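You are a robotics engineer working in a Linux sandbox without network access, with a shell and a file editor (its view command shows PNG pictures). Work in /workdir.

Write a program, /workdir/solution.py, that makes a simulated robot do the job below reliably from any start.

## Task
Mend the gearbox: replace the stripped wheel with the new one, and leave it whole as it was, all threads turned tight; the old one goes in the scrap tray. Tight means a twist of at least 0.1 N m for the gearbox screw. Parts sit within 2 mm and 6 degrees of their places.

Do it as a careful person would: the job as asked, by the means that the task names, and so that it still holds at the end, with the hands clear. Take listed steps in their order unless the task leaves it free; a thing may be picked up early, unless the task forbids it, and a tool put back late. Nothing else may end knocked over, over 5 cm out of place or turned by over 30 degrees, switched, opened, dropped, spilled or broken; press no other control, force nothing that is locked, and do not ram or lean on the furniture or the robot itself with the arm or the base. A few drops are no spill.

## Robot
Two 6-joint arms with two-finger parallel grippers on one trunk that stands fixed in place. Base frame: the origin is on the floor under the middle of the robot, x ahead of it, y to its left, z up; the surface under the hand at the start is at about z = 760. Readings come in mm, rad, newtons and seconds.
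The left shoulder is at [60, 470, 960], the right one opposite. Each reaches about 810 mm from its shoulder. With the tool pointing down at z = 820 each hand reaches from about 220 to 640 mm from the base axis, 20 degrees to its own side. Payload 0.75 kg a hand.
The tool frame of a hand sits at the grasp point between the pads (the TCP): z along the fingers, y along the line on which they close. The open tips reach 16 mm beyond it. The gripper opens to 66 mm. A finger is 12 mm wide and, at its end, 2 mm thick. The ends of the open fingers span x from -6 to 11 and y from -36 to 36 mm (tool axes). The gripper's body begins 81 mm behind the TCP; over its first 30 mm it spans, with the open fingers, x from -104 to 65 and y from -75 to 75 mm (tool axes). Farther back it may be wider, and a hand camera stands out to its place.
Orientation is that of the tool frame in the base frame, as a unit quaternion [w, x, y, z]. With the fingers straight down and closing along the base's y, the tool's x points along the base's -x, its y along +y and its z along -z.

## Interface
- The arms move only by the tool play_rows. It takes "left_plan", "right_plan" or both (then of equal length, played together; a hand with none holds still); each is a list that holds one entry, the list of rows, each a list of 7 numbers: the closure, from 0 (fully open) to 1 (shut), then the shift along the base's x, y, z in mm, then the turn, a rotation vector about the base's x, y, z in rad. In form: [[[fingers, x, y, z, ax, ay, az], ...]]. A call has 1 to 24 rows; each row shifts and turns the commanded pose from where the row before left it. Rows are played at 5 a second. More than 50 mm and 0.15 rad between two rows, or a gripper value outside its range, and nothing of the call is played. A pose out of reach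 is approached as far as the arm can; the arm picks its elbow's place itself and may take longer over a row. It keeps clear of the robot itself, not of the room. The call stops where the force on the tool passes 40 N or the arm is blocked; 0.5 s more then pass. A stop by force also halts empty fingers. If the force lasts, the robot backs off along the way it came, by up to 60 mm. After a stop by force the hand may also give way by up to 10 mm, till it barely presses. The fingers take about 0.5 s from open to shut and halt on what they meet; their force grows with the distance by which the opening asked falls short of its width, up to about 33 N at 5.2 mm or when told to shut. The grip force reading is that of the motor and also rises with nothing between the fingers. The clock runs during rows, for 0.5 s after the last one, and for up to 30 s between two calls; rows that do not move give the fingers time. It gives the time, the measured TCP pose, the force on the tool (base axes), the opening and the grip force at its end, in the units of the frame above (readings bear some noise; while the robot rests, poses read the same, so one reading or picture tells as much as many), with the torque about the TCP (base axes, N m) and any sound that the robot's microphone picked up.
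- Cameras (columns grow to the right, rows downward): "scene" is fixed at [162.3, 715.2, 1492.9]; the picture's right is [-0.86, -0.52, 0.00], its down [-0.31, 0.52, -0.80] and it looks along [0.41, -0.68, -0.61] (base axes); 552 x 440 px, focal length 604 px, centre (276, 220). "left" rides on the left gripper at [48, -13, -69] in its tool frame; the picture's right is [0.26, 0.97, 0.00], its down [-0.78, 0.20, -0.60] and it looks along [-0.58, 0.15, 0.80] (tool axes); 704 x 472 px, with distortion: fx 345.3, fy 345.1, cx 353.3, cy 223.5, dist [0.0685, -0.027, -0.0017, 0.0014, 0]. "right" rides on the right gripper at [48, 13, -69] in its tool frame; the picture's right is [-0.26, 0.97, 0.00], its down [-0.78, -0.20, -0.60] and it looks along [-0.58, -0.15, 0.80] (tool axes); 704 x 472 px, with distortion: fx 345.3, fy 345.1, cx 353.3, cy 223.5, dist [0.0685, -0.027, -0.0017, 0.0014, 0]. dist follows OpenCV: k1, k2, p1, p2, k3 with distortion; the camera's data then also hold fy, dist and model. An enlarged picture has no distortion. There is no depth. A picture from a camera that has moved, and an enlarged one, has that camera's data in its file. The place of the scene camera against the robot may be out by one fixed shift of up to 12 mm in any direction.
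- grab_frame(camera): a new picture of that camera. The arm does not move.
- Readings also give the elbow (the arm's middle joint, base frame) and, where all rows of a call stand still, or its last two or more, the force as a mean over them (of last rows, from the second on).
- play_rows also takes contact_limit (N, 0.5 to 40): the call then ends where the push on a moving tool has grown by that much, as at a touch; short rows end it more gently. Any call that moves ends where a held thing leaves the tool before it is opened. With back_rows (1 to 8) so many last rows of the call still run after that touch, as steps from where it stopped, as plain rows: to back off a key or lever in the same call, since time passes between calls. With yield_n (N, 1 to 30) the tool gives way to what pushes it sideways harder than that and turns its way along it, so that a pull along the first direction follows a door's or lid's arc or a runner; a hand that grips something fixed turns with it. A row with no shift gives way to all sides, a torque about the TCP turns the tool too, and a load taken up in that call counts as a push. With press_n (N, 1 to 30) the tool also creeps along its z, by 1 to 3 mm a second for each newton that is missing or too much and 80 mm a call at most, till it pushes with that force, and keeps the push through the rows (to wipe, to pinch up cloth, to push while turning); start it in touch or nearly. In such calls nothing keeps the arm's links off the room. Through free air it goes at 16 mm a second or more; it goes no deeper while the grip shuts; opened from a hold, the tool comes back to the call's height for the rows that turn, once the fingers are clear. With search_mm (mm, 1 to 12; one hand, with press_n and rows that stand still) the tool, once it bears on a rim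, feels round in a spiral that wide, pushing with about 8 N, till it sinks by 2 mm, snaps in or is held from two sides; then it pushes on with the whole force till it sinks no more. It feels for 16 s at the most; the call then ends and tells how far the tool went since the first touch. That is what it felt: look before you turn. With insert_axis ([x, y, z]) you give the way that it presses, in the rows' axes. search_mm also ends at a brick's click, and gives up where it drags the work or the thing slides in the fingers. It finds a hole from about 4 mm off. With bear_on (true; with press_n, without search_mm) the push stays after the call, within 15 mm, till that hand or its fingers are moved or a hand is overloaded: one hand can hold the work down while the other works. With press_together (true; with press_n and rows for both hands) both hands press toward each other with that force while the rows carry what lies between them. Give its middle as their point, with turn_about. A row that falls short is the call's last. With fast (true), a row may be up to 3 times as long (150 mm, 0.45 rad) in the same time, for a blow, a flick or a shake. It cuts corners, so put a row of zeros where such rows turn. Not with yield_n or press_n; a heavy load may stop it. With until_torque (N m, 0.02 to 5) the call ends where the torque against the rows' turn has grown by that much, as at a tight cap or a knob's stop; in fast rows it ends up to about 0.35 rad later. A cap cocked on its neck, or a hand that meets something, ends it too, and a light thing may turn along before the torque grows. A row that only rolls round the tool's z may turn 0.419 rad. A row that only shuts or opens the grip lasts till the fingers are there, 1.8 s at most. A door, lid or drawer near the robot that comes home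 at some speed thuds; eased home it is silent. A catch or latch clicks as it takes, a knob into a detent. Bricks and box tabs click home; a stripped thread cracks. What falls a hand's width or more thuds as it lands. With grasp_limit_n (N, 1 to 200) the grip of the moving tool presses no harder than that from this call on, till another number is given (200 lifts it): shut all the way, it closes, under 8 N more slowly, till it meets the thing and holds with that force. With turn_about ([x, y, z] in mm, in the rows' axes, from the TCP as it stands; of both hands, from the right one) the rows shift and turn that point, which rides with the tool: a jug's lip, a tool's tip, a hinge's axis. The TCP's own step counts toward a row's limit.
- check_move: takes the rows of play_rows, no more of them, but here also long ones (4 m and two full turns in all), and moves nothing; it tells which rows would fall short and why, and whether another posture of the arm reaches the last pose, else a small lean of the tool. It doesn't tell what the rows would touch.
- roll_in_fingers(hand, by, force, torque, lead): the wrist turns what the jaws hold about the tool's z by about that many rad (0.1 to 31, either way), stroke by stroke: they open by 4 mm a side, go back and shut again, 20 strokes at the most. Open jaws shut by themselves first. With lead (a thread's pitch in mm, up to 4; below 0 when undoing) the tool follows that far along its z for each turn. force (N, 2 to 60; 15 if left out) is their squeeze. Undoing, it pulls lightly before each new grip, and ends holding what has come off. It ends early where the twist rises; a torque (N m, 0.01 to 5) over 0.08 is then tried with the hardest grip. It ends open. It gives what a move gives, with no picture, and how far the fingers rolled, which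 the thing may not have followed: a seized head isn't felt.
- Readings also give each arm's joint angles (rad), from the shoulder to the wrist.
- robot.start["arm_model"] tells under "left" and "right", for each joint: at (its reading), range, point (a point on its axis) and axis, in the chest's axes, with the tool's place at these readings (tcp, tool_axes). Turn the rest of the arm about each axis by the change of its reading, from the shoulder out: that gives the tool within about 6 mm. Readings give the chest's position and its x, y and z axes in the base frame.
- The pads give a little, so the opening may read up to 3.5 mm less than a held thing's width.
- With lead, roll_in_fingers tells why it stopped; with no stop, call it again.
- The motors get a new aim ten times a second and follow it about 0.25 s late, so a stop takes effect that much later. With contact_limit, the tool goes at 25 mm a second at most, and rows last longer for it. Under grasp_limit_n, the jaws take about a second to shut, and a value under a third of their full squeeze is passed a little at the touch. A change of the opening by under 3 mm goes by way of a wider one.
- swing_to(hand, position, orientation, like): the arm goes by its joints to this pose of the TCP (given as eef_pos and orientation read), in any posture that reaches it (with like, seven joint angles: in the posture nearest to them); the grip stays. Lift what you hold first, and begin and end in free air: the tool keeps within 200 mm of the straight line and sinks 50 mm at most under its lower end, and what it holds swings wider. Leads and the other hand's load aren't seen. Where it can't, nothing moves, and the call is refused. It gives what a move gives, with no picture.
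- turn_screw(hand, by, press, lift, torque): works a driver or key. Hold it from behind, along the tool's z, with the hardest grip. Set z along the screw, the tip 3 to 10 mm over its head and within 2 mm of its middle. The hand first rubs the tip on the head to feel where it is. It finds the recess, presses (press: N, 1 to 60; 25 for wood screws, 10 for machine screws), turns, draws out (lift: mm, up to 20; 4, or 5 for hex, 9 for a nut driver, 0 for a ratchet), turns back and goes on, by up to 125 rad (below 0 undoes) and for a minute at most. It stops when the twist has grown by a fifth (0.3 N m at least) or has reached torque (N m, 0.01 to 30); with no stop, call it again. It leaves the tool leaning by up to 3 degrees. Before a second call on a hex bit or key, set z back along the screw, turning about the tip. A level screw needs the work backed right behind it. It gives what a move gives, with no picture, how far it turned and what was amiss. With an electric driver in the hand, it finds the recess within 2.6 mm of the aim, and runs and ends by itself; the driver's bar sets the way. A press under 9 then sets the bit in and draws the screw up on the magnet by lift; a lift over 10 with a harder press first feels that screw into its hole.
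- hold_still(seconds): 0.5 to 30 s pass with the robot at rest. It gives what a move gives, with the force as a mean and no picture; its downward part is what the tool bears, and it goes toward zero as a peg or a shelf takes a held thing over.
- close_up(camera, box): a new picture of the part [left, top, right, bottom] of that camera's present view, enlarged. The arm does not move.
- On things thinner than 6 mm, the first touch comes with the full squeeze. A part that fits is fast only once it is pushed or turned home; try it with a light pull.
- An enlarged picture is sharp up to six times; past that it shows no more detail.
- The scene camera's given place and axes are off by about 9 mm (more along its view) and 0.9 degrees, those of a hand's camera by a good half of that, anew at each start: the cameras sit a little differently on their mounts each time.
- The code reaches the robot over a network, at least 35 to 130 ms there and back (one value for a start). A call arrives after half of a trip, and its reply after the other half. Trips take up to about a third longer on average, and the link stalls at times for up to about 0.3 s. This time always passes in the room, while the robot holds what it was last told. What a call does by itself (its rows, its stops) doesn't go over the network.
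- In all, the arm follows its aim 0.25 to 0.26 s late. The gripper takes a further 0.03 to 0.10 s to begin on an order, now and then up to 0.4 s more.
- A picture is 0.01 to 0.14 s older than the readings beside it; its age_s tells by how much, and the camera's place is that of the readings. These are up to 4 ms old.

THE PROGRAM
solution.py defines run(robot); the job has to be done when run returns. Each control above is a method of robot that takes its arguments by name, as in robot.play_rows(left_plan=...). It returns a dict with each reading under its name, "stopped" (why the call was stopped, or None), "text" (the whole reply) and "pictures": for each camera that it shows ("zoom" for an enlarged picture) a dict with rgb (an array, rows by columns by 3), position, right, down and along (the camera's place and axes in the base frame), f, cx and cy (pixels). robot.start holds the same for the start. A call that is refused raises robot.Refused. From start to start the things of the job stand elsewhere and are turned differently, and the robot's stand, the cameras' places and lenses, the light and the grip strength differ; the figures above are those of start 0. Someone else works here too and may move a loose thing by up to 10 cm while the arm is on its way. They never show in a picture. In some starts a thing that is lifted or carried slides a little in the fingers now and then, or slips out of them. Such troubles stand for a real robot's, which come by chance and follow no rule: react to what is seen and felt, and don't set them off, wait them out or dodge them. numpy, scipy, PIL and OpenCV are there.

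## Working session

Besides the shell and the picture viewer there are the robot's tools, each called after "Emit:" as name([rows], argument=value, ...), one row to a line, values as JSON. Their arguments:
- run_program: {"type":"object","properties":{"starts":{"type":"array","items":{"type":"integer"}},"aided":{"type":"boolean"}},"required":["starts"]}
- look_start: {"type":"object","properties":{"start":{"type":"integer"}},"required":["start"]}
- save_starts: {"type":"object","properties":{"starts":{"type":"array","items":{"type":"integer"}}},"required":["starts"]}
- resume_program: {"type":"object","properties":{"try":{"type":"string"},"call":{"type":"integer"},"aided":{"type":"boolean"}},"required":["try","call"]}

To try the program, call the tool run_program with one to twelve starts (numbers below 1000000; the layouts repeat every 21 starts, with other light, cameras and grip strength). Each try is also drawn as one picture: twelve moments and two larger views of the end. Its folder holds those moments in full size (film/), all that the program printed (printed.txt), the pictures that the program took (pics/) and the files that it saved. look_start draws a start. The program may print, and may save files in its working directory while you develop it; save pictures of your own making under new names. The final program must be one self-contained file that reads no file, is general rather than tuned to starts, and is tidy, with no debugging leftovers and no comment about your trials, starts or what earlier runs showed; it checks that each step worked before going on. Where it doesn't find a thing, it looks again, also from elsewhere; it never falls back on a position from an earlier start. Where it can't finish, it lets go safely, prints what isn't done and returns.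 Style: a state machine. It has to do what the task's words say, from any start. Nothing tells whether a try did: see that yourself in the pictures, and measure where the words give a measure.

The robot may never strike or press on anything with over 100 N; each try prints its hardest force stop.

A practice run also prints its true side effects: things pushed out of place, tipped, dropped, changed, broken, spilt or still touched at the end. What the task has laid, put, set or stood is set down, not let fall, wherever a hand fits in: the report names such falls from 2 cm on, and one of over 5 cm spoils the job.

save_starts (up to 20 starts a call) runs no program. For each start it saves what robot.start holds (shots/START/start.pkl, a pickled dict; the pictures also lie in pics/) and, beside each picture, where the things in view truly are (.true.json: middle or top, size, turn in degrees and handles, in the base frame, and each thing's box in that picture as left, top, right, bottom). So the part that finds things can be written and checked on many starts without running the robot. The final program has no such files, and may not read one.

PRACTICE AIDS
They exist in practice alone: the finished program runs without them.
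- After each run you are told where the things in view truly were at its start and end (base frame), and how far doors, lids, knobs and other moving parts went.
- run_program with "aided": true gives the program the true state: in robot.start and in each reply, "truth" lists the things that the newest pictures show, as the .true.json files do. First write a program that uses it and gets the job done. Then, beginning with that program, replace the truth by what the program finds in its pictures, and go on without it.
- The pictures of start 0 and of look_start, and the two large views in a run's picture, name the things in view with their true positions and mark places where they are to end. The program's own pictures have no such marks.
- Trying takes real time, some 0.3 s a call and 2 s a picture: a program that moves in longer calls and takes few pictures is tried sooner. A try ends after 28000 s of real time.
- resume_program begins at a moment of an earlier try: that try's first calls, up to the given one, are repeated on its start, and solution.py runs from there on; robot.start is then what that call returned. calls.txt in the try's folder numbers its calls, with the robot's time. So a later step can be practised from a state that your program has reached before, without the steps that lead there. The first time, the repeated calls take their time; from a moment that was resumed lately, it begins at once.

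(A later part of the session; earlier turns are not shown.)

```bash
cd /workdir; for r in 030 031 032 033; do echo == $r; grep -n "begin(" runs/${r}_start0/solution.py; tail -n 8 runs/${r}_start0/solution.py | cut -c1-200; cut -c1-200 runs/${r}_start0/printed.txt | tail -14; done 2>/dev/null; cut -c1-120 runs/017_start0/printed.txt | awk '/T gearbox/ || NR%4==0'; cat runs/028_start0/solution.py | tail -14
```

```text
== 030
6:    job=begin(robot,'/workdir/runs/013_start0/ck0100_turned.pkl')
    P=frame((-10,146,0))@T
    a.glide(raised(P,45),raised(P,-20)); where(a); snap(a,'k')
    a.glide(raised(P,-36)); where(a); snap(a,'k'); a.set_gap(40); a.glide(raised(P,10)); snap(a,'k'); truth('gearbox screw','cover')
    checkpoint(job,'cover off')
    for roll in (0,1.6,-1.6,2.9):
        T=hand_pose(UP*95,az,roll=roll)@frame((25,0,0))
        a.travel(T,gap=66); v=snap(a,'in'); a.sight_board(v,job.board); keep(v,'in'); snap(a,'inz',UP*30,300)
    for t in harness.SPY.truth: print(t)
{'name': 'gearbox screw', 'centre': [373.0, -56.0, 818.0], 'size': [11.0, 11.0, 15.0], 'yaw': -154.0, 'tilt': 0, 'foot_top_z': [810.0, 825.0]}
{'name': 'scrap', 'top': [500.0, -280.0, 776.0], 'size': [104.0, 99.0], 'yaw': -90.0}
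{'name': 'spare wiper motor', 'centre': [422.0, -70.0, 802.0], 'size': [229.0, 128.0, 61.0], 'yaw': -89.0, 'tilt': 0, 'foot_top_z': [771.0, 833.0]}
{'name': 'gearbox kit board', 'centre': [445.0, -30.0, 784.0], 'size': [640.0, 260.0, 48.0], 'yaw': -90.0, 'tilt': 0, 'foot_top_z': [760.0, 808.0]}
{'name': 'yellow stubby screwdriver', 'centre': [375.0, -261.0, 820.0], 'size': [95.0, 36.0, 33.0], 'yaw': 96.0, 'tilt': 83, 'foot_top_z': [771.0, 869.0], 'handles': [[375.0, -265.0, 846.0]]}
{'name': 'scrap tray', 'centre': [500.0, -280.0, 785.0], 'size': [110.0, 105.0, 26.0], 'yaw': -90.0, 'tilt': 0, 'foot_top_z': [772.0, 798.0]}
{'name': 'red battery lead', 'centre': [693.0, -100.0, 880.0], 'corners': [[759.0, -102.0, 963.0], [740.0, -48.0, 880.0], [636.0, -148.0, 857.0], [638.0, -221.0, 863.0]], 'top_z': 963.0}
{'name': 'black switch box', 'centre': [638.0, -260.0, 865.0], 'size': [70.0, 32.0, 20.0], 'yaw': -90.0, 'tilt': 0, 'foot_top_z': [855.0, 875.0]}
{'name': 'red motor switch', 'centre': [638.0, -260.0, 878.0], 'handles': [[638.0, -261.0, 881.0]], 'moves': 'turns', 'axis': [1.0, 0.0, 0.0], 'pivot': [638.0, -260.0, 876.0], 'now': 12.0, 'shut_open'
{'name': 'red crocodile clip', 'centre': [759.0, -128.0, 963.0], 'size': [44.0, 12.0, 10.0], 'yaw': -85.0, 'tilt': 0, 'foot_top_z': [958.0, 968.0]}
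{'name': 'red supply lead', 'centre': [650.0, -400.0, 861.0], 'corners': [[701.0, -471.0, 873.0], [638.0, -299.0, 863.0], [638.0, -299.0, 863.0], [665.0, -463.0, 865.0]], 'top_z': 874.0}
{'name': 'lead battery', 'centre': [793.0, -131.0, 908.0], 'size': [68.0, 91.0, 107.0], 'yaw': -85.0, 'tilt': 0, 'foot_top_z': [855.0, 962.0]}
{'name': 'gearbox leaflet', 'centre': [724.0, 256.0, 893.0], 'size': [420.0, 193.0, 265.0], 'yaw': -91.0, 'tilt': 0, 'foot_top_z': [760.0, 1025.0]}
END calls 187 t 441.4
== 031
6:    job=begin(robot,'030_start0',152)
    P=np.array([-20,140,0])
    a.glide(at(100,P),at(35,P)); where(a); snap(a,'k')
    a.glide(at(19,P)); where(a); snap(a,'k'); a.set_gap(40); a.glide(at(60,P)); snap(a,'k'); truth('gearbox screw','cover')
    checkpoint(job,'cover off')
    for roll in (0,1.6,-1.6,2.9):
        T=hand_pose(UP*95,az,lean,roll=roll)@frame((25 if roll==0 else 0,0,0))
        a.travel(T,gap=66); v=snap(a,'in'); a.sight_board(v,job.board); keep(v,'in'); snap(a,'inz',UP*30,300); snap(a,'inzz',UP*35,130)
    for t in harness.SPY.truth: print(t)
{'name': 'gearbox screw', 'centre': [411.0, 178.0, 779.0], 'size': [11.0, 11.0, 15.0], 'yaw': -68.0, 'tilt': 0, 'foot_top_z': [772.0, 787.0]}
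{'name': 'gearbox screw', 'centre': [360.0, 80.0, 779.0], 'size': [11.0, 11.0, 15.0], 'yaw': -151.0, 'tilt': 0, 'foot_top_z': [772.0, 787.0]}
{'name': 'stripped wheel', 'centre': [405.0, -10.0, 800.0], 'size': [73.0, 73.0, 28.0], 'yaw': -90.0, 'tilt': 0, 'foot_top_z': [786.0, 814.0]}
{'name': 'spare wiper motor', 'centre': [423.0, -69.0, 802.0], 'size': [229.0, 128.0, 61.0], 'yaw': -90.0, 'tilt': 0, 'foot_top_z': [771.0, 833.0]}
{'name': 'gearbox kit board', 'centre': [445.0, -30.0, 784.0], 'size': [640.0, 260.0, 48.0], 'yaw': -90.0, 'tilt': 0, 'foot_top_z': [760.0, 808.0]}
{'name': 'red battery lead', 'centre': [693.0, -100.0, 880.0], 'corners': [[759.0, -102.0, 963.0], [740.0, -48.0, 880.0], [636.0, -148.0, 857.0], [638.0, -221.0, 863.0]], 'top_z': 963.0}
{'name': 'black switch box', 'centre': [638.0, -260.0, 865.0], 'size': [70.0, 32.0, 20.0], 'yaw': -90.0, 'tilt': 0, 'foot_top_z': [855.0, 875.0]}
{'name': 'red motor switch', 'centre': [638.0, -260.0, 878.0], 'handles': [[638.0, -261.0, 881.0]], 'moves': 'turns', 'axis': [1.0, 0.0, 0.0], 'pivot': [638.0, -260.0, 876.0], 'now': 12.0, 'shut_open'
{'name': 'red crocodile clip', 'centre': [759.0, -128.0, 963.0], 'size': [44.0, 12.0, 10.0], 'yaw': -85.0, 'tilt': 0, 'foot_top_z': [958.0, 968.0]}
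{'name': 'red supply lead', 'centre': [650.0, -400.0, 861.0], 'corners': [[701.0, -471.0, 873.0], [638.0, -299.0, 863.0], [638.0, -299.0, 863.0], [665.0, -463.0, 865.0]], 'top_z': 874.0}
{'name': 'lead battery', 'centre': [793.0, -131.0, 908.0], 'size': [68.0, 91.0, 107.0], 'yaw': -85.0, 'tilt': 0, 'foot_top_z': [855.0, 962.0]}
{'name': 'gearbox leaflet', 'centre': [724.0, 256.0, 893.0], 'size': [420.0, 193.0, 265.0], 'yaw': -91.0, 'tilt': 0, 'foot_top_z': [760.0, 1025.0]}
{'name': 'black test lead', 'centre': [669.0, -493.0, 871.0], 'corners': [[725.0, -531.0, 891.0], [728.0, -438.0, 894.0], [626.0, -437.0, 857.0], [629.0, -554.0, 856.0]], 'top_z': 897.0}
END calls 191 t 438.0
== 032
10:    job=begin(robot,'031_start0',191)
        a.travel(hand_pose(W+UP*80,a.azimuth(W),0,roll),gap=66,height=90); v=snap(a,'new'); a.sight_board(v,job.board); keep(v,'new'); snap(a,'newz',W+UP*20,280)
    a.glide(at(a,W,50,L),gap=36,learn=0.5)
    a.trace(a.run_up(at(a,W,15,L),25),learn=0.5); where(a,'land',G(a),W); a.set_gap(0); where(a,'shut',G(a),W); snap(a,'newheld')
    T=a.tool; a.glide(raised(T,65)); snap(a,'newheld'); truth('wheel')
    a.glide(at(a,K,80,L)); snap(a,'newheld'); where(a,'over',G(a)); truth('wheel'); checkpoint(job,'new over')
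    for z in (60,50,40,33,26):
        a.glide(at(a,K,z,L)); where(a,'z%d'%z,G(a)); snap(a,'newheld'); truth('wheel','motor')
    a.set_gap(36); a.glide(at(a,K,90,L)); snap(a,'newin'); snap(a,'newinz',K+UP*35,300); truth('wheel','motor')
     T stripped wheel [405.0, -10.0, 800.0] [73.0, 73.0, 28.0] yaw -91.0 tilt 0 [786.0, 814.0]
     T spare wiper motor [423.0, -69.0, 802.0] [229.0, 128.0, 61.0] yaw -90.0 tilt 0 [771.0, 833.0]
Traceback (most recent call last):
  File "/workdir/harness.py", line 69, in run
    try: f(robot)
         ~^^^^^^^
  File "solution.py", line 14, in run
    T=a.tool; a.glide(raised(T,10),raised(T,25)); where(a,'up',G(a)); snap(a,'ringheld'); snap(a,'ringheldz',carry(a.tool,G(a)),260); truth('ring','motor','stripped')
                                                                                                                                      ~~~~~^^^^^^^^^^^^^^^^^^^^^^^^^^^
  File "/workdir/harness.py", line 83, in truth
    if any(n in t['name'] for n in names) and 'centre' in t: print('     T',t['name'],t['centre'],t['size'],'yaw',t['yaw'],'tilt',t['tilt'],t['foot_top_z'])
                                                                                                  ~^^^^^^^^
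KeyError: 'size'
END calls 200 t 450.2
== 033
6:    job=begin(robot,'031_start0',191)
    for k in range(4):
        a.glide(*[T(r,0.15*(r+2.6))@frame((0,0,0))for r in np.linspace(-2.6,2.6,15)[1:]],slack=0.03); a.glide(T(2.6,10)); a.glide(*[T(r,10) for r in np.linspace(2.6,-2.6,15)[1:]],slack=0.03); a.glide(
    probe('helix')
    S=lambda r:T(r)@frame((-2.5,0,0))@frame((0,0,0))
    for k in range(4):
        a.glide(*[S(r) for r in np.linspace(-2.6,2.6,15)],slack=0.03); a.glide(*[S(r) for r in np.linspace(2.6,-2.6,15)[1:]],slack=0.03)
    probe('eccentric')
    t=harness.SPY.t; a.swing_to(T()); print('swing',harness.SPY.t-t); probe('synced')
old t 451.5 miss [-0.33 -2.71 -2.49  1.37 -1.06 12.91] cmd-q [ -0.27 -52.79  36.97   5.67 -19.67 -12.6 ]
  [195] swing_to: 
swing 0.8000000000000114
synced t 454.1 miss [-0.91  0.65 -6.12  4.72  7.32  2.18] cmd-q [  3.96 -35.85  -8.31   0.94   1.     2.21]
again t 455.8 miss [-0.29  0.58 -5.08  5.12  4.5   1.76] cmd-q [  3.88 -37.56  -1.51   3.45  -2.73   2.6 ]
updown t 473.7 miss [-0.57  1.14 -6.65  5.81  2.6   4.62] cmd-q [  3.42 -30.31 -20.89   5.38   9.99  -0.67]
gaps t 487.7 miss [ 0.04 -0.11 -1.4  -1.33  4.22  2.83] cmd-q [  4.86 -35.6    6.94  -0.18  -7.8    2.39]
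rolls t 522.2 miss [-0.2   0.24 -6.61  7.71  8.99 -1.61] cmd-q [  4.35 -50.1   17.9    1.41 -14.36   6.37]
helix t 564.9 miss [-0.53  0.33 -3.62  6.41  5.06  2.4 ] cmd-q [  3.19 -41.32  10.73   3.76 -12.58   1.29]
eccentric t 607.7 miss [ 0.34  1.83 -3.31  3.96  9.75  1.48] cmd-q [  7.69 -36.23   1.76  -1.43  -9.55   6.53]
  [263] swing_to: 
swing 0.7999999999999545
synced t 610.3 miss [-1.01  0.   -6.51  5.12  8.95  1.4 ] cmd-q [  3.52 -42.81   3.98  -0.13  -5.63   2.5 ]
END calls 264 t 610.3
     T gearbox screw [373.0, -55.0, 813.0] [11.0, 11.0, 15.0] yaw -87.0 tilt 1 [805.0, 821.0]
  cmd 0.150 got 0.159 Mz 0.09 F [-8.9, -11.1, -1.9] head [ 0.15 -0.43 16.99] gap 9.4
  cmd 0.350 got 0.359 Mz 0.17 F [2.1, 2.3, 0.2] head [-0.07 -0.43 16.01] gap 9.3
     T gearbox screw [373.0, -55.0, 812.0] [11.0, 11.0, 15.0] yaw -109.0 tilt 0 [804.0, 819.0]
  cmd 0.100 got 0.096 Mz 0.09 F [-0.6, -1.0, -0.9] head [-0.48 -0.06 15.53] gap 9.3
  cmd 0.300 got 0.295 Mz 0.10 F [6.3, 10.1, 1.1] head [-0.4  -0.15 15.49] gap 9.3
     T gearbox screw [373.0, -55.0, 812.0] [11.0, 11.0, 15.0] yaw -132.0 tilt 0 [804.0, 819.0]
  cmd 0.050 got 0.060 Mz 0.10 F [4.6, 9.5, -0.9] head [-0.47 -0.01 15.5 ] gap 9.3
  cmd 0.250 got 0.251 Mz 0.18 F [5.2, 9.1, -1.8] head [-0.23  0.04 15.56] gap 9.3
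     T gearbox screw [373.0, -55.0, 811.0] [11.0, 11.0, 15.0] yaw -148.0 tilt 0 [804.0, 819.0]
  cmd 0.200 got 0.206 Mz 0.11 F [8.0, 14.2, -1.5] head [ 1.66  0.77 15.39] gap 9.2
  cmd 0.400 got 0.403 Mz 0.19 F [5.9, 9.7, -3.2] head [ 2.77  0.85 15.57] gap 9.3
     T gearbox screw [373.0, -56.0, 812.0] [11.0, 11.0, 15.0] yaw -151.0 tilt 0 [804.0, 819.0]
  cmd 0.150 got 0.131 Mz -0.18 F [0.6, 4.1, -4.3] head [ 3.39  0.95 15.77] gap 9.2
  cmd 0.350 got 0.335 Mz -0.13 F [-1.2, 0.4, -2.9] head [ 3.61  1.86 15.6 ] gap 8.8
     T gearbox screw [372.0, -57.0, 812.0] [11.0, 11.0, 15.0] yaw -129.0 tilt 0 [804.0, 819.0]
    tip=carry(inv(a.tool),C); print('tip',tip); job.tip=tip
    T=a.tool; a.glide(raised(T,25),raised(T,50),raised(T,70)); snap(a,'d')
    S=-55*heading(EAR_BEARING)
    on=lambda z:hand_pose(S+UP*z,a.azimuth(S),roll=2.0,grip=tip)
    a.travel(on(75),height=165); shift=np.zeros(3)
    for k in range(4):
        a.trace([a.joints_for(on(70))]+a.run_up(frame(shift)@on(53),15),learn=0.5); miss=(S-carry(a.tool,tip))*[1,1,0]; print(carry(a.tool,tip)-S)
        if norm(miss)<0.8: break
        shift+=0.5*miss
    a.glide(frame(shift)@on(38),slack=0.004); print(carry(a.tool,tip)-S,a.reply['right_wrist_force'],yaw(a,S))
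    checkpoint(job,'in')
    for k in range(14):
        series(job,a,S,tip,[0.04]*5)
        if a.reply['right_torque'][2]>0.45: break
```

```bash
cd /workdir; ls; wc -l src/*.py; cat build.sh; cat dev_full.py; cat harness.py
```

```text
__pycache__
an1.py
an2.py
an3.py
ba0.py
ba1.py
ba2.py
ba3.pkl
ba3.py
ba4.pkl
ba4.py
build.sh
cmdq.py
dev.py
dev_full.py
dv.sh
exp_parts.py
fing0.py
fing1.py
fr1.py
fr2.py
fr3.py
geo.py
harness.py
harness_old.py
kin.py
kin1.py
lab0.py
lib.py
m1.py
m10.py
m11.py
m12.py
m13.py
m2.py
m3.py
m4.py
m5.py
m6.py
m7.py
m8.py
m9.py
meas.py
mont.py
pics
poses0.pkl
poses1.pkl
reach.py
runs
shots
solution.py
src
src_old
src_old2
start0
t1.py
t2.py
t3.py
t4.py
v
viz.py
   76 src/a_geometry.py
  243 src/b_vision.py
  111 src/c_models.py
  362 src/d_arm.py
  153 src/e_screws.py
  304 src/f_job.py
  149 src/g_states.py
 1398 total
#!/bin/bash
cd /workdir; cat src/[a-z]_*.py > lib.py
import sys; sys.path.insert(0,'/workdir')
import harness
@harness.guarded
def run(robot):
    harness.begin(robot).run()
import sys,pickle,time,os,traceback,copyreg,functools
sys.path.insert(0,'/workdir')
import numpy as np, cv2, lib, viz
from lib import *
def part_by_name(n): return {p.name:p for p in (COVER,RING,OLD_WHEEL,NEW_WHEEL,TRAY)}[n]
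copyreg.pickle(Part,lambda p:(part_by_name,(p.name,)))
LOG=open('dev.txt','w',buffering=1) if os.path.basename(os.getcwd())!='workdir' else sys.stdout
def log(*a): print(f'[{SPY.n} {SPY.t:.0f}]',*a,file=LOG)
def say(*a): log(*a); print(f'[{SPY.n}]',*a,flush=True)
lib.print=say
class Spy:
    def __init__(s,robot,n=0):
        s._r=robot; s.start=robot.start; s.Refused=robot.Refused; s.n=n; s.t=0; s.log=[]; s.last=None; s.truth=None; s.origin=None
        s.see(robot.start)
    def see(s,r):
        if r.get('truth'):
            s.truth=r['truth']
            for t in s.truth:
                if t['name']=='gearbox kit board': s.origin=np.array([t['centre'][0]-40,t['centre'][1]+20,772])
    def __getattr__(s,name):
        f=getattr(s._r,name)
        def call(**k):
            try: r=f(**k)
            except s.Refused as e: log('REFUSED',name,e); raise
            s.n+=1; s.t=r.get('time_s',s.t); s.last=r; s.see(r)
            if r.get('stopped'): log(f'STOP {name}:',r['stopped'])
            text=' / '.join(l for l in r['text'].split('\n') if not l.startswith(('left_','right_','chest','time_s','left joints','right joints','truth')))
            if any(w in text for w in('out of reach','sound','heard','thud','click','crack')): log(f'{name}:',text[:300])
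            s.log.append((s.n,name,k,{a:b for a,b in r.items() if a not in('pictures','truth')}))
            return r
        return call
def show(v,items=(),tag=''):
    cv2.imwrite(f'v{SPY.n:04d}_{tag}.jpg',viz.draw(v,items,f'{SPY.n} {tag}'),[1,88])
def keep(v,tag,**extra):
    d=dict(v.__dict__); d['rgb']=v.rgb.astype(np.uint8); d.pop('gray'); d.pop('fit',None); d.pop('picture',None); d['hidden']=np.packbits(v.hidden); d.update(extra)
    pickle.dump(d,open(f'k{SPY.n:04d}_{tag}.pkl','wb'))
NAMES={'cover':'gearbox cover','thrust ring':'brass thrust ring','stripped wheel':'stripped wheel','new wheel':'wheel','scrap tray':'scrap tray'}
def truth(name):
    return ' '.join('T(%d,%d,%d y%d t%d)'%(*(np.array(t['centre'][:2])-SPY.origin[:2]),t['foot_top_z'][name=='gearbox screw']-772,t['yaw'],t['tilt']) for t in SPY.truth or [] if t['name']==NAMES.get(name,name) and SPY.origin is not None and 'centre' in t)
def P(pose): return 'None' if pose is None else '(%.1f,%.1f,%.1f y%.1f t%.1f)'%(*pose[:3,3],np.degrees(yaw_of(pose)),np.degrees(tilt_of(pose)))
def V(v): return '('+','.join('%.1f'%x for x in v)+')'
def patch(owner,name):
    f=getattr(owner,name)
    def deco(g):
        setattr(owner,name,lambda *a,**k:g(f,*a,**k))
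    return deco
FITS=[]
@patch(Fit,'__init__')
def _(f,s,*a,**k): f(s,*a,**k); FITS.append(s); del FITS[:-80]
def fit_of(pose):
    return next((x for x in FITS[::-1] if x.pose is pose),None)
def F(x): return '' if x is None else f'n{x.count} s{x.share:.2f} dev{norm(x.deviation):.1f}'
def tint(v,part,pose): r,h=part.face; return v.colour(carry(pose,drum(0,0,h,h,r)))
@patch(Arm,'sight_board')
def _(f,s,v):
    before=s.true_camera(s.joints,s.errors); ok=f(s,v); x=FITS[-1]
    tip=lambda c:carry(c@inv(s.mount(s.errors)),(4,0,16)); seen=inv(x.pose)@before
    log(f'   board {s.name} {ok} {F(x)} innov',V(tip(seen)-tip(before)),'resid',V(tip(seen)-tip(s.true_camera(s.joints,s.errors))))
    if JOB.state is State.LOCATE or not ok: show(v,[(BOARD,np.eye(4) if ok else x.pose)],'board')
    return ok
@patch(Arm,'sight_fingers')
def _(f,s,p):
    e=s.errors.copy(); ok=f(s,p); log('   fingers',s.name,ok,F(FITS[-1]),'change',V(s.errors[6:9]-e[6:9]),V((s.errors[9:12]-e[9:12])*1e3),'off',V(s.errors[:6]*1e3)); return ok
@patch(lib,'spot')
def _(f,v,part,guess,half):
    t=time.process_time(); pose=f(v,part,guess,half); log('  spot',part.name,half,P(pose),F(fit_of(pose)),tint(v,part,pose) if pose is not None else '',truth(part.name),'%.1fs'%(time.process_time()-t))
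    show(v,[(part.shape,guess if pose is None else pose)],'spot'); keep(v,'spot',guess=guess,half=half,part=part.name); return pose
@patch(Bench,'open_gearbox')
def _(f,s,arm):
    v=f(s,arm); log('  housing',P(s.gearbox),F(FITS[-1])); return v
@patch(Bench,'is_seated')
def _(f,s,part,v):
    ok=f(s,part,v); x=FITS[-1]; log('  seated',part.name,ok,P(x.pose),F(x),tint(v,part,x.pose),truth(part.name)); show(v,[(part.shape,x.pose)],'seated'); keep(v,'seated',guess=s.seat(part),part=part.name); return ok
@patch(Bench,'check_hold')
def _(f,s):
    part,before=s.held; r=f(s); x=FITS[-1]; log('  hold',part.name,r,'gap',s.at_work.gap,P(x.pose),F(x),'step',V(x.step*[1,1,1,57,57,57]),truth(part.name)); show(x.views[0],[(part.shape,x.pose)],'hold'); keep(x.views[0],'hold',guess=x.guess,pivot=x.pivot,part=part.name); return r
@patch(Bench,'pick')
def _(f,s,arm,part,pose,tool):
    log('  pick',part.name,P(pose),'lean %.1f'%np.degrees(np.pi-tilt_of(tool))); f(s,arm,part,pose,tool); log('  picked gap',arm.gap,'F',arm.reply[arm.name+'_wrist_force'])
@patch(Bench,'lower')
def _(f,s,tool,h):
    r=f(s,tool,h); a=s.at_work; log('  lowered %.1f'%r,P(a.tool@s.held[1]),'F',a.reply[a.name+'_wrist_force'],'gap',a.gap); return r
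@patch(Bench,'release')
def _(f,s):
    a=s.at_work; log('  release',s.held[0].name,P(a.tool@s.held[1])); f(s)
@patch(Arm,'come_down')
def _(f,s,tool,*a,**k):
    n=SPY.n
    try: r=f(s,tool,*a,**k); return r
    finally: SPY.n-n==1 and s.gap<26 and s.gap>20 and JOB.bench.held is None or log('   down x%d'%(SPY.n-n),'miss',V(s.miss(tool)),'shift',V(locals().get('r',())),'F',s.reply[s.name+'_wrist_force'],'bend %.2f'%s.joints[2])
@patch(Screw,'__init__')
def _(f,s,arm,place):
    f(s,arm,place); log('  screw',V(place),arm.name,'dist %.0f'%arm.distance(place),'lean %.0f'%np.degrees(s.lean),'span',V(s.span(7)),V(s.span(-.95)))
@patch(Screw,'sight_head')
def _(f,s):
    v,p=f(s); log('   head',V(p-s.place)); show(v,[(HEAD,frame(p))],'head'); return v,p
@patch(Screw,'rise')
def _(f,s):
    r=f(s); log('  rise %.2f'%r,'top %.2f'%(s.top),V(s.place),truth('gearbox screw')); return r
@patch(Screw,'stroke')
def _(f,s,last):
    first=s.angle; n=len(SPY.log); r=f(s,last); h=s.arm.name; a,b=SPY.log[-2][3],SPY.log[-1][3]
    log('  stroke %.2f..%.2f'%(first,last),r,'gap',a[h+'_finger_gap'],b[h+'_finger_gap'],'grip',b[h+'_gripper_force'],'end',V(s.arm.miss(s.pose(last,EAR_TOP))),'F',b[h+'_wrist_force'],'M',b[h+'_torque'][2]); return r
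@patch(Screw,'grip')
def _(f,s):
    n=SPY.n; a=s.arm
    try: f(s)
    finally: log('   land x%d'%(SPY.n-n-2),'miss',V(a.miss(s.pose(s.angle,EAR_TOP))),'shift',V(s.shift),'F',a.reply[a.name+'_wrist_force'],'gap',a.gap,'bend %.2f'%a.joints[2])
LAST={}
@patch(Screw,'hover')
def _(f,s,a):
    r=f(s,a)
    if id(s) in LAST: log('  ncc %.2f'%cv2.matchTemplate(LAST[id(s)],r[4:-4,4:-4],cv2.TM_CCOEFF_NORMED).max(),V(s.place),truth('gearbox screw'))
    LAST[id(s)]=r; return r
STOP_AT=None; MAX_FAIL=4
class Halt(Exception): pass
@patch(Job,'step')
def _(f,s):
    _state(); log('=====',s.state.name); print(f'{s.state.value[:0]}{list(State).index(s.state)}@{SPY.n}',end=' ')
    if s.state is STOP_AT or sum(s.failures.values())>=MAX_FAIL: raise Halt
    return f(s)
JOB=None
def _state():
    job=JOB
    if job is None or SPY.n in SPY.states: return
    b=job.bench; r=b.robot; b.robot=None; old={}
    for n,a in b.arms.items(): a.robot=None; old[n]=a.reply,a.first_picture; a.first_picture=None; a.reply={k:v for k,v in a.reply.items() if k not in('pictures','truth')}
    try: SPY.states[SPY.n]=pickle.dumps(job)
    finally:
        b.robot=r
        for n,a in b.arms.items(): a.robot=r; a.reply,a.first_picture=old[n]
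for _n in('swing_to','picture'):
    @patch(Arm,_n)
    def _(f,s,*a,**k): _state(); return f(s,*a,**k)
def begin(robot,run=None,n=None):
    global SPY,JOB
    if run is None:
        SPY=Spy(robot); SPY.states={}; JOB=Job(SPY)
    else:
        first,origin=pickle.load(open(f'/workdir/runs/{run}/first.pkl','rb'))
        states={k:v for k,v in pickle.load(open(f'/workdir/runs/{run}/states.pkl','rb')).items() if k<=n}; job=pickle.loads(states.pop(n))
        SPY=Spy(robot,n); SPY.states=states; job.bench.robot=SPY; SPY.origin=origin
        for a in job.bench.arms.values():
            a.robot=SPY; a.first_picture=first[a.name]
            if a.name+'_eef_pos' in robot.start: a.take(robot.start)
        JOB=job
    pickle.dump(({n:a.first_picture for n,a in JOB.bench.arms.items()},SPY.origin),open('first.pkl','wb'))
    return JOB
def end():
    _state(); pickle.dump(SPY.states,open('states.pkl','wb')); pickle.dump(SPY.log,open('log.pkl','wb')); say('END t %.0f cpu %.0f'%(SPY.t,time.process_time()))
def guarded(f):
    def run(robot):
        try: f(robot)
        except Halt: pass
        except Exception: traceback.print_exc(file=sys.stdout); traceback.print_exc(file=LOG)
        finally: end()
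    return run
```

```bash
cd /workdir; cat src/a_geometry.py src/b_vision.py
```

```text
from collections import Counter
from dataclasses import dataclass
from enum import Enum

import cv2
import numpy as np
from scipy.ndimage import gaussian_filter1d
from scipy.spatial.transform import Rotation

inv = np.linalg.inv
norm = np.linalg.norm
UP = np.array([0.0, 0.0, 1.0])


# ---------------------------------------------------------------- rigid frames

def frame(place=(0, 0, 0), turn=(0, 0, 0)):
    """4 x 4 frame from a place and a rotation vector."""
    result = np.eye(4)
    result[:3, :3] = cv2.Rodrigues(np.array(turn, float))[0]
    result[:3, 3] = place
    return result


def turn_of(matrix):
    return Rotation.from_matrix(matrix[:3, :3]).as_rotvec()


def twist(pose):
    return np.r_[pose[:3, 3], turn_of(pose)]


def step_between(start, end):
    """Shift and turn, in the parent's axes, that take one frame to the other."""
    return np.r_[end[:3, 3] - start[:3, 3], turn_of(end[:3, :3] @ start[:3, :3].T)]


def stepped(pose, step):
    result = frame(turn=step[3:]) @ pose
    result[:3, 3] = pose[:3, 3] + step[:3]
    return result


def raised(pose, height):
    return frame((0, 0, height)) @ pose


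def carry(pose, points):
    return np.asarray(points, float) @ pose[:3, :3].T + pose[:3, 3]


def heading(angle):
    return np.array([np.cos(angle), np.sin(angle), 0.0])


def bearing(vector):
    return np.arctan2(vector[1], vector[0])


def yaw_of(pose):
    return bearing(pose[:3, 0])


def tilt_of(pose):
    return np.arccos(min(pose[2, 2], 1))


def wrapped(angle):
    return (angle + np.pi) % (2 * np.pi) - np.pi


def slopes(function, at, step=1e-4):
    """Value and Jacobian of a function."""
    value = function(at)
    return value, np.column_stack([(function(at + step * e) - value) / step for e in np.eye(len(at))])


# ---------------------------------------------------------------- shapes and pictures

# Logarithms of red to green, of green to blue, and of the brightness against the picture's light parts.
COLOURS = {"light": (0, 0, -0.6), "dark": (0, 0, -1.6), "tan": (0.21, 0.37, -1.0), "brass": (0.22, 0.8, -0.8),
           "red": (0.85, 0, -1.2)}


class Shape:
    """Points on the edges of a thing, and the convex solids with which it hides what lies lower.

    A point's contrast is +1 where the thing is brighter than what lies outside the edge, -1 where
    it is darker, 0 where it may be either; the first holds where the edge is seen from outside.
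    """

    def __init__(self):
        self.points, self.along, self.out = np.zeros((3, 0, 3))
        self.contrast = np.zeros((0, 2))
        self.solids = []

    def edge(self, points, along, out, contrast):
        points = np.asarray(points, float)
        self.points = np.vstack([self.points, points])
        self.along = np.vstack([self.along, np.broadcast_to(along, points.shape)])
        self.out = np.vstack([self.out, np.broadcast_to(out, points.shape)])
        self.contrast = np.vstack([self.contrast, np.broadcast_to(contrast, (len(points), 2))])
        return self

    def line(self, start, end, out, contrast, count):
        start, end = np.array(start, float), np.array(end, float)
        share = (np.arange(count)[:, None] + 0.7) / (count + 0.4)
        return self.edge(start + share * (end - start), (end - start) / norm(end - start), out, contrast)

    def circle(self, centre, radius, contrast, count, arc=(0, 2 * np.pi)):
        out = np.array([heading(a) for a in arc[0] + (np.arange(count) + 0.5) / count * (arc[1] - arc[0])])
        return self.edge(centre + radius * out, np.cross(UP, out), out, contrast)

    def rectangle(self, centre, size, contrast, spacing, angle=0.0):
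        for side in range(4):
            out, along = heading(angle + side * np.pi / 2), heading(angle + (side + 1) * np.pi / 2)
            middle, half = centre + out * size[side % 2] / 2, along * (size[1 - side % 2] / 2 - 0.8)
            self.line(middle - half, middle + half, out, contrast, int(2 * norm(half) / spacing) + 1)
        return self

    def solid(self, *points):
        self.solids.append(np.vstack(points))
        return self


def drum(x, y, bottom, top, radius):
    return np.array([(x, y, z) + radius * heading(a) for z in (bottom, top) for a in np.arange(16) * np.pi / 8])


def box(xs, ys, zs):
    return np.array([(x, y, z) for x in xs for y in ys for z in zs], float)


class View:
    """A picture, the pose of its camera, and the parts of it that something hides."""

    def __init__(self, picture, pose):
        self.rgb = picture["rgb"].astype(np.float32)
        self.gray = self.rgb.mean(axis=2)
        self.focal = np.array([picture["f"], picture.get("fy", picture["f"])])
        self.centre = np.array([picture["cx"], picture["cy"]]) - 0.5
        self.distortion = picture.get("dist", np.zeros(5))
        self.size = np.array(self.gray.shape[::-1])
        self.pose = pose
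        self.hidden = np.zeros(self.gray.shape, np.uint8)

    def pixels(self, local):
        x, y = (local[:, :2] / np.maximum(local[:, 2:], 1)).T
        k1, k2, p1, p2 = self.distortion[:4]
        r2 = np.minimum(x * x + y * y, 2.2)
        gain = 1 + k1 * r2 + k2 * r2 * r2
        bent = np.c_[x * gain + 2 * p1 * x * y + p2 * (r2 + 2 * x * x),
                     y * gain + 2 * p2 * x * y + p1 * (r2 + 2 * y * y)]
        return bent * self.focal + self.centre

    def project(self, points):
        return self.pixels(carry(inv(self.pose), np.reshape(points, (-1, 3))))

    def outline(self, points):
        local = carry(inv(self.pose), points)
        pixels = np.clip(self.pixels(local[local[:, 2] > 3]), -1e4, 1e4)
        return cv2.convexHull(pixels.astype(np.int32)) if len(pixels) > 2 else None

    def hide(self, solids, pose, margin=4):
        for solid in solids:
            hull = self.outline(carry(pose, solid))
            if hull is not None:
                cv2.fillConvexPoly(self.hidden, hull, 1)
                cv2.polylines(self.hidden, [hull], True, 1, 2 * margin)

    def shows(self, points):
        local = carry(inv(self.pose), points)
        pixels = self.pixels(local)
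        inside = (local[:, 2] > 10) & np.all((pixels > 4) & (pixels < self.size - 5), axis=1)
        column, row = np.clip(pixels, 0, self.size - 1).astype(int).T
        return inside & (self.hidden[row, column] == 0)

    def in_sight(self, shape, pose, others=()):
        """Which edge points of the shape neither it nor other solids hide."""
        points = carry(pose, shape.points)
        seen, pixels = self.shows(points), self.project(points)
        for solid in [carry(pose, s) for s in shape.solids] + list(others):
            hull = self.outline(solid)
            if hull is not None and len(hull) > 2:
                corners = hull[:, 0].astype(float)
                sides = np.roll(corners, -1, axis=0) - corners
                normals = np.c_[sides[:, 1], -sides[:, 0]] / norm(sides, axis=1)[:, None]
                outside = (pixels @ normals.T - (corners * normals).sum(axis=1)).max(axis=1) > 2
                seen &= outside | (points[:, 2] > solid[:, 2].max() - 0.5)
        return seen

    def from_above(self, centre, half, grid):
        """The picture laid on a level plane (rows along y, columns along x), and where it holds."""
        steps = np.arange(-half, half + grid / 2, grid)
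        x, y = np.meshgrid(steps, steps)
        points = np.c_[x.ravel(), y.ravel(), np.zeros(x.size)] + centre
        pixels = self.project(points).astype(np.float32).reshape(*x.shape, 2)
        return cv2.remap(self.rgb, pixels, None, cv2.INTER_LINEAR), self.shows(points).reshape(x.shape)

    def colour(self, points):
        """The name of the colour at these points; most of the picture is grey and serves as the standard."""
        column, row = self.project(points[self.shows(points)]).round().astype(int).T
        if not len(row):
            return None
        here, all_over = (np.median(-np.diff(np.log(rgb.reshape(-1, 3) + 5)), axis=0)
                          for rgb in (self.rgb[row, column], self.rgb[::4, ::4]))
        brightness = np.log((np.median(self.gray[row, column]) + 5) / (np.percentile(self.gray, 90) + 5))
        return min(COLOURS, key=lambda name: norm((np.r_[here - all_over, brightness] - COLOURS[name]) * (1, 1, 0.2)))

    def votes(self, shape, pose, half, grid):
        """How well the edges agree with the shape at each level shift of its pose (rows along y)."""
        points, out = carry(pose, shape.points) - pose[:3, 3], shape.out @ pose[:3, :3].T
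        steps, rim = int(half / grid), int(np.abs(points[:, :2]).max() / grid) + 2
        levels = np.round(points[:, 2] / grid)
        total = np.zeros((2 * steps + 1,) * 2, np.float32)
        for level in np.unique(levels):
            image, valid = self.from_above(pose[:3, 3] + UP * level * grid, (steps + rim) * grid, grid)
            image = cv2.GaussianBlur(image, None, 1.0)
            gx, gy = (cv2.Sobel(image, -1, k, 1 - k, scale=1 / 8) / (image + 20) for k in (1, 0))
            power = (gx * gx + gy * gy).mean(axis=2) + 0.015 ** 2
            cosine, sine = valid * (gx * gx - gy * gy).mean(axis=2) / power, valid * (2 * gx * gy).mean(axis=2) / power
            for point, (x, y, _) in zip(points[levels == level], out[levels == level]):
                column, row = np.round(point[:2] / grid).astype(int) + rim
                window = np.s_[row:row + len(total), column:column + len(total)]
                total += (x * x - y * y) * cosine[window] + 2 * x * y * sine[window]
        return total / len(points)

    def likely_places(self, shape, pose, half, grid, count):
        """The best few poses for a shape within a level square, each with its share of the votes."""
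        votes, places = self.votes(shape, pose, half, grid), []
        for _ in range(count):
            _, peak, _, spot = cv2.minMaxLoc(votes)
            places.append((peak, frame(np.r_[(np.array(spot) - len(votes) // 2) * grid, 0]) @ pose))
            cv2.circle(votes, spot, 12, -1, -1)
        return places

    def edge_offsets(self, shape, pose, chosen, reach):
        """For each chosen edge point: how far off the picture's edge lies, and along which normal."""
        points = carry(pose, shape.points[chosen])
        along, out = shape.along[chosen] @ pose[:3, :3].T, shape.out[chosen] @ pose[:3, :3].T
        pixels = self.project(points)
        tangent = self.project(points + 0.05 * along) - pixels
        tangent /= norm(tangent, axis=1)[:, None] + 1e-12
        normal = np.c_[tangent[:, 1], -tangent[:, 0]]
        normal *= np.sign(((self.project(points + 0.05 * out) - pixels) * normal).sum(axis=1))[:, None]
        facing = ((self.pose[:3, 3] - points) * out).sum(axis=1) > 0
        contrast = np.where(facing, *shape.contrast[chosen].T)[:, None]
        pitch = max(0.5, reach / 20)
        steps = np.arange(-np.ceil(reach / pitch) - 4, np.ceil(reach / pitch) + 5) * pitch
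        across = pixels[:, None] + steps[None, :, None] * normal[:, None]
        profile = sum(cv2.remap(self.gray, (across + side * tangent[:, None]).astype(np.float32), None,
                                cv2.INTER_LINEAR, borderMode=cv2.BORDER_REPLICATE) for side in (-1.2, 0, 1.2))
        fall = -gaussian_filter1d(profile, max(0.8 / pitch, 1), axis=1, order=1) / pitch
        fall = np.where(contrast == 0, np.abs(fall), fall * contrast) / (profile.mean(axis=1)[:, None] + 60)
        before, here, after = fall[:, 2:-4], fall[:, 3:-3], fall[:, 4:-2]
        peaks = np.where((here >= before) & (here > after) & (here > 0.012), np.minimum(here, 0.1), 0)
        best = (peaks * np.exp(-(steps[3:-3] / reach) ** 2)).argmax(axis=1)
        a, b, c, strength = (v[np.arange(len(best)), best] for v in (before, here, after, peaks))
        offset = steps[3:-3][best] + 0.5 * pitch * (a - c) / np.minimum(a - 2 * b + c, -1e-9)
        return points, normal, np.where(strength > 0, offset, 1e3), np.minimum(strength / 0.04, 1)


WIDE_SEARCH = (24, 16, 10, 6)


class Fit:
    """Lays a shape on the edges in some views.

    The shape is sought about a pose; it may move by spread @ (six unit normal numbers), a shift
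    and a turn in the frame of the pivot.
    """

    def __init__(self, views, shape, pose, spread, pivot=None, others=(), starts=1, reaches=(8, 5)):
        self.views, self.shape, self.others = views, shape, others
        self.guess, self.spread = pose, np.diag(spread) if np.ndim(spread) == 1 else spread
        self.pivot = pose if pivot is None else pivot
        random = np.random.default_rng(0)
        seeds = [np.zeros(6)] + [random.normal(0, 0.9, 6) for _ in range(starts - 1)]
        tries = [self.descend(seed, reaches) for seed in seeds]
        tries.sort(key=lambda t: -t[0])
        tries = [self.descend(t[1], (min(reaches[-1], 5), 3, 2, 2)) for t in tries[:4]]
        self.score, self.deviation, self.information, self.count, self.share = max(tries, key=lambda t: t[0])
        self.step = self.spread @ self.deviation
        self.pose = self.moved(self.deviation)

    def moved(self, deviation):
        step = self.spread @ deviation
        return self.pivot @ frame(step[:3], step[3:]) @ inv(self.pivot) @ self.guess

    def misses(self, pose, reach):
        """Distances to the pictures' edges, their weights, and their slopes against a step."""
        rows = [np.zeros((0, 8))]
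        for view in self.views:
            chosen = view.in_sight(self.shape, pose, self.others)
            if not chosen.any():
                continue
            zoom = np.sqrt(view.focal[0] / 345)
            points, normal, offset, weight = view.edge_offsets(self.shape, pose, chosen, reach * zoom)
            local = carry(inv(view.pose), points)
            pull = np.c_[normal, -(normal * local[:, :2]).sum(axis=1) / local[:, 2]] * view.focal[0] / local[:, 2:]
            pull = pull @ view.pose[:3, :3].T @ self.pivot[:3, :3] / zoom
            rows.append(np.c_[offset / zoom, weight, pull, np.cross(carry(inv(self.pivot), points), pull)])
        rows = np.vstack(rows)
        return rows[:, 0], rows[:, 1], rows[:, 2:]

    def descend(self, deviation, reaches):
        for reach in reaches:
            offset, weight, slope = self.misses(self.moved(deviation), reach)
            change, scaled, left = np.zeros(6), slope @ self.spread, offset
            for width in (reach / 2, reach / 3, reach / 4, reach / 4):
                near = weight / (1 + (left / width) ** 2) ** 2
                gain = near / (1.5 * width) ** 2
                change = np.linalg.solve(scaled.T * gain @ scaled + np.eye(6), scaled.T * gain @ offset - deviation)
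                left = offset - scaled @ change
            deviation = deviation + change
        count = int((np.abs(left) < 1).sum())
        score = near.sum() - 0.25 * len(near) - deviation @ deviation
        return score, deviation, slope.T * gain @ slope, count, count / max(len(left), 1)
```

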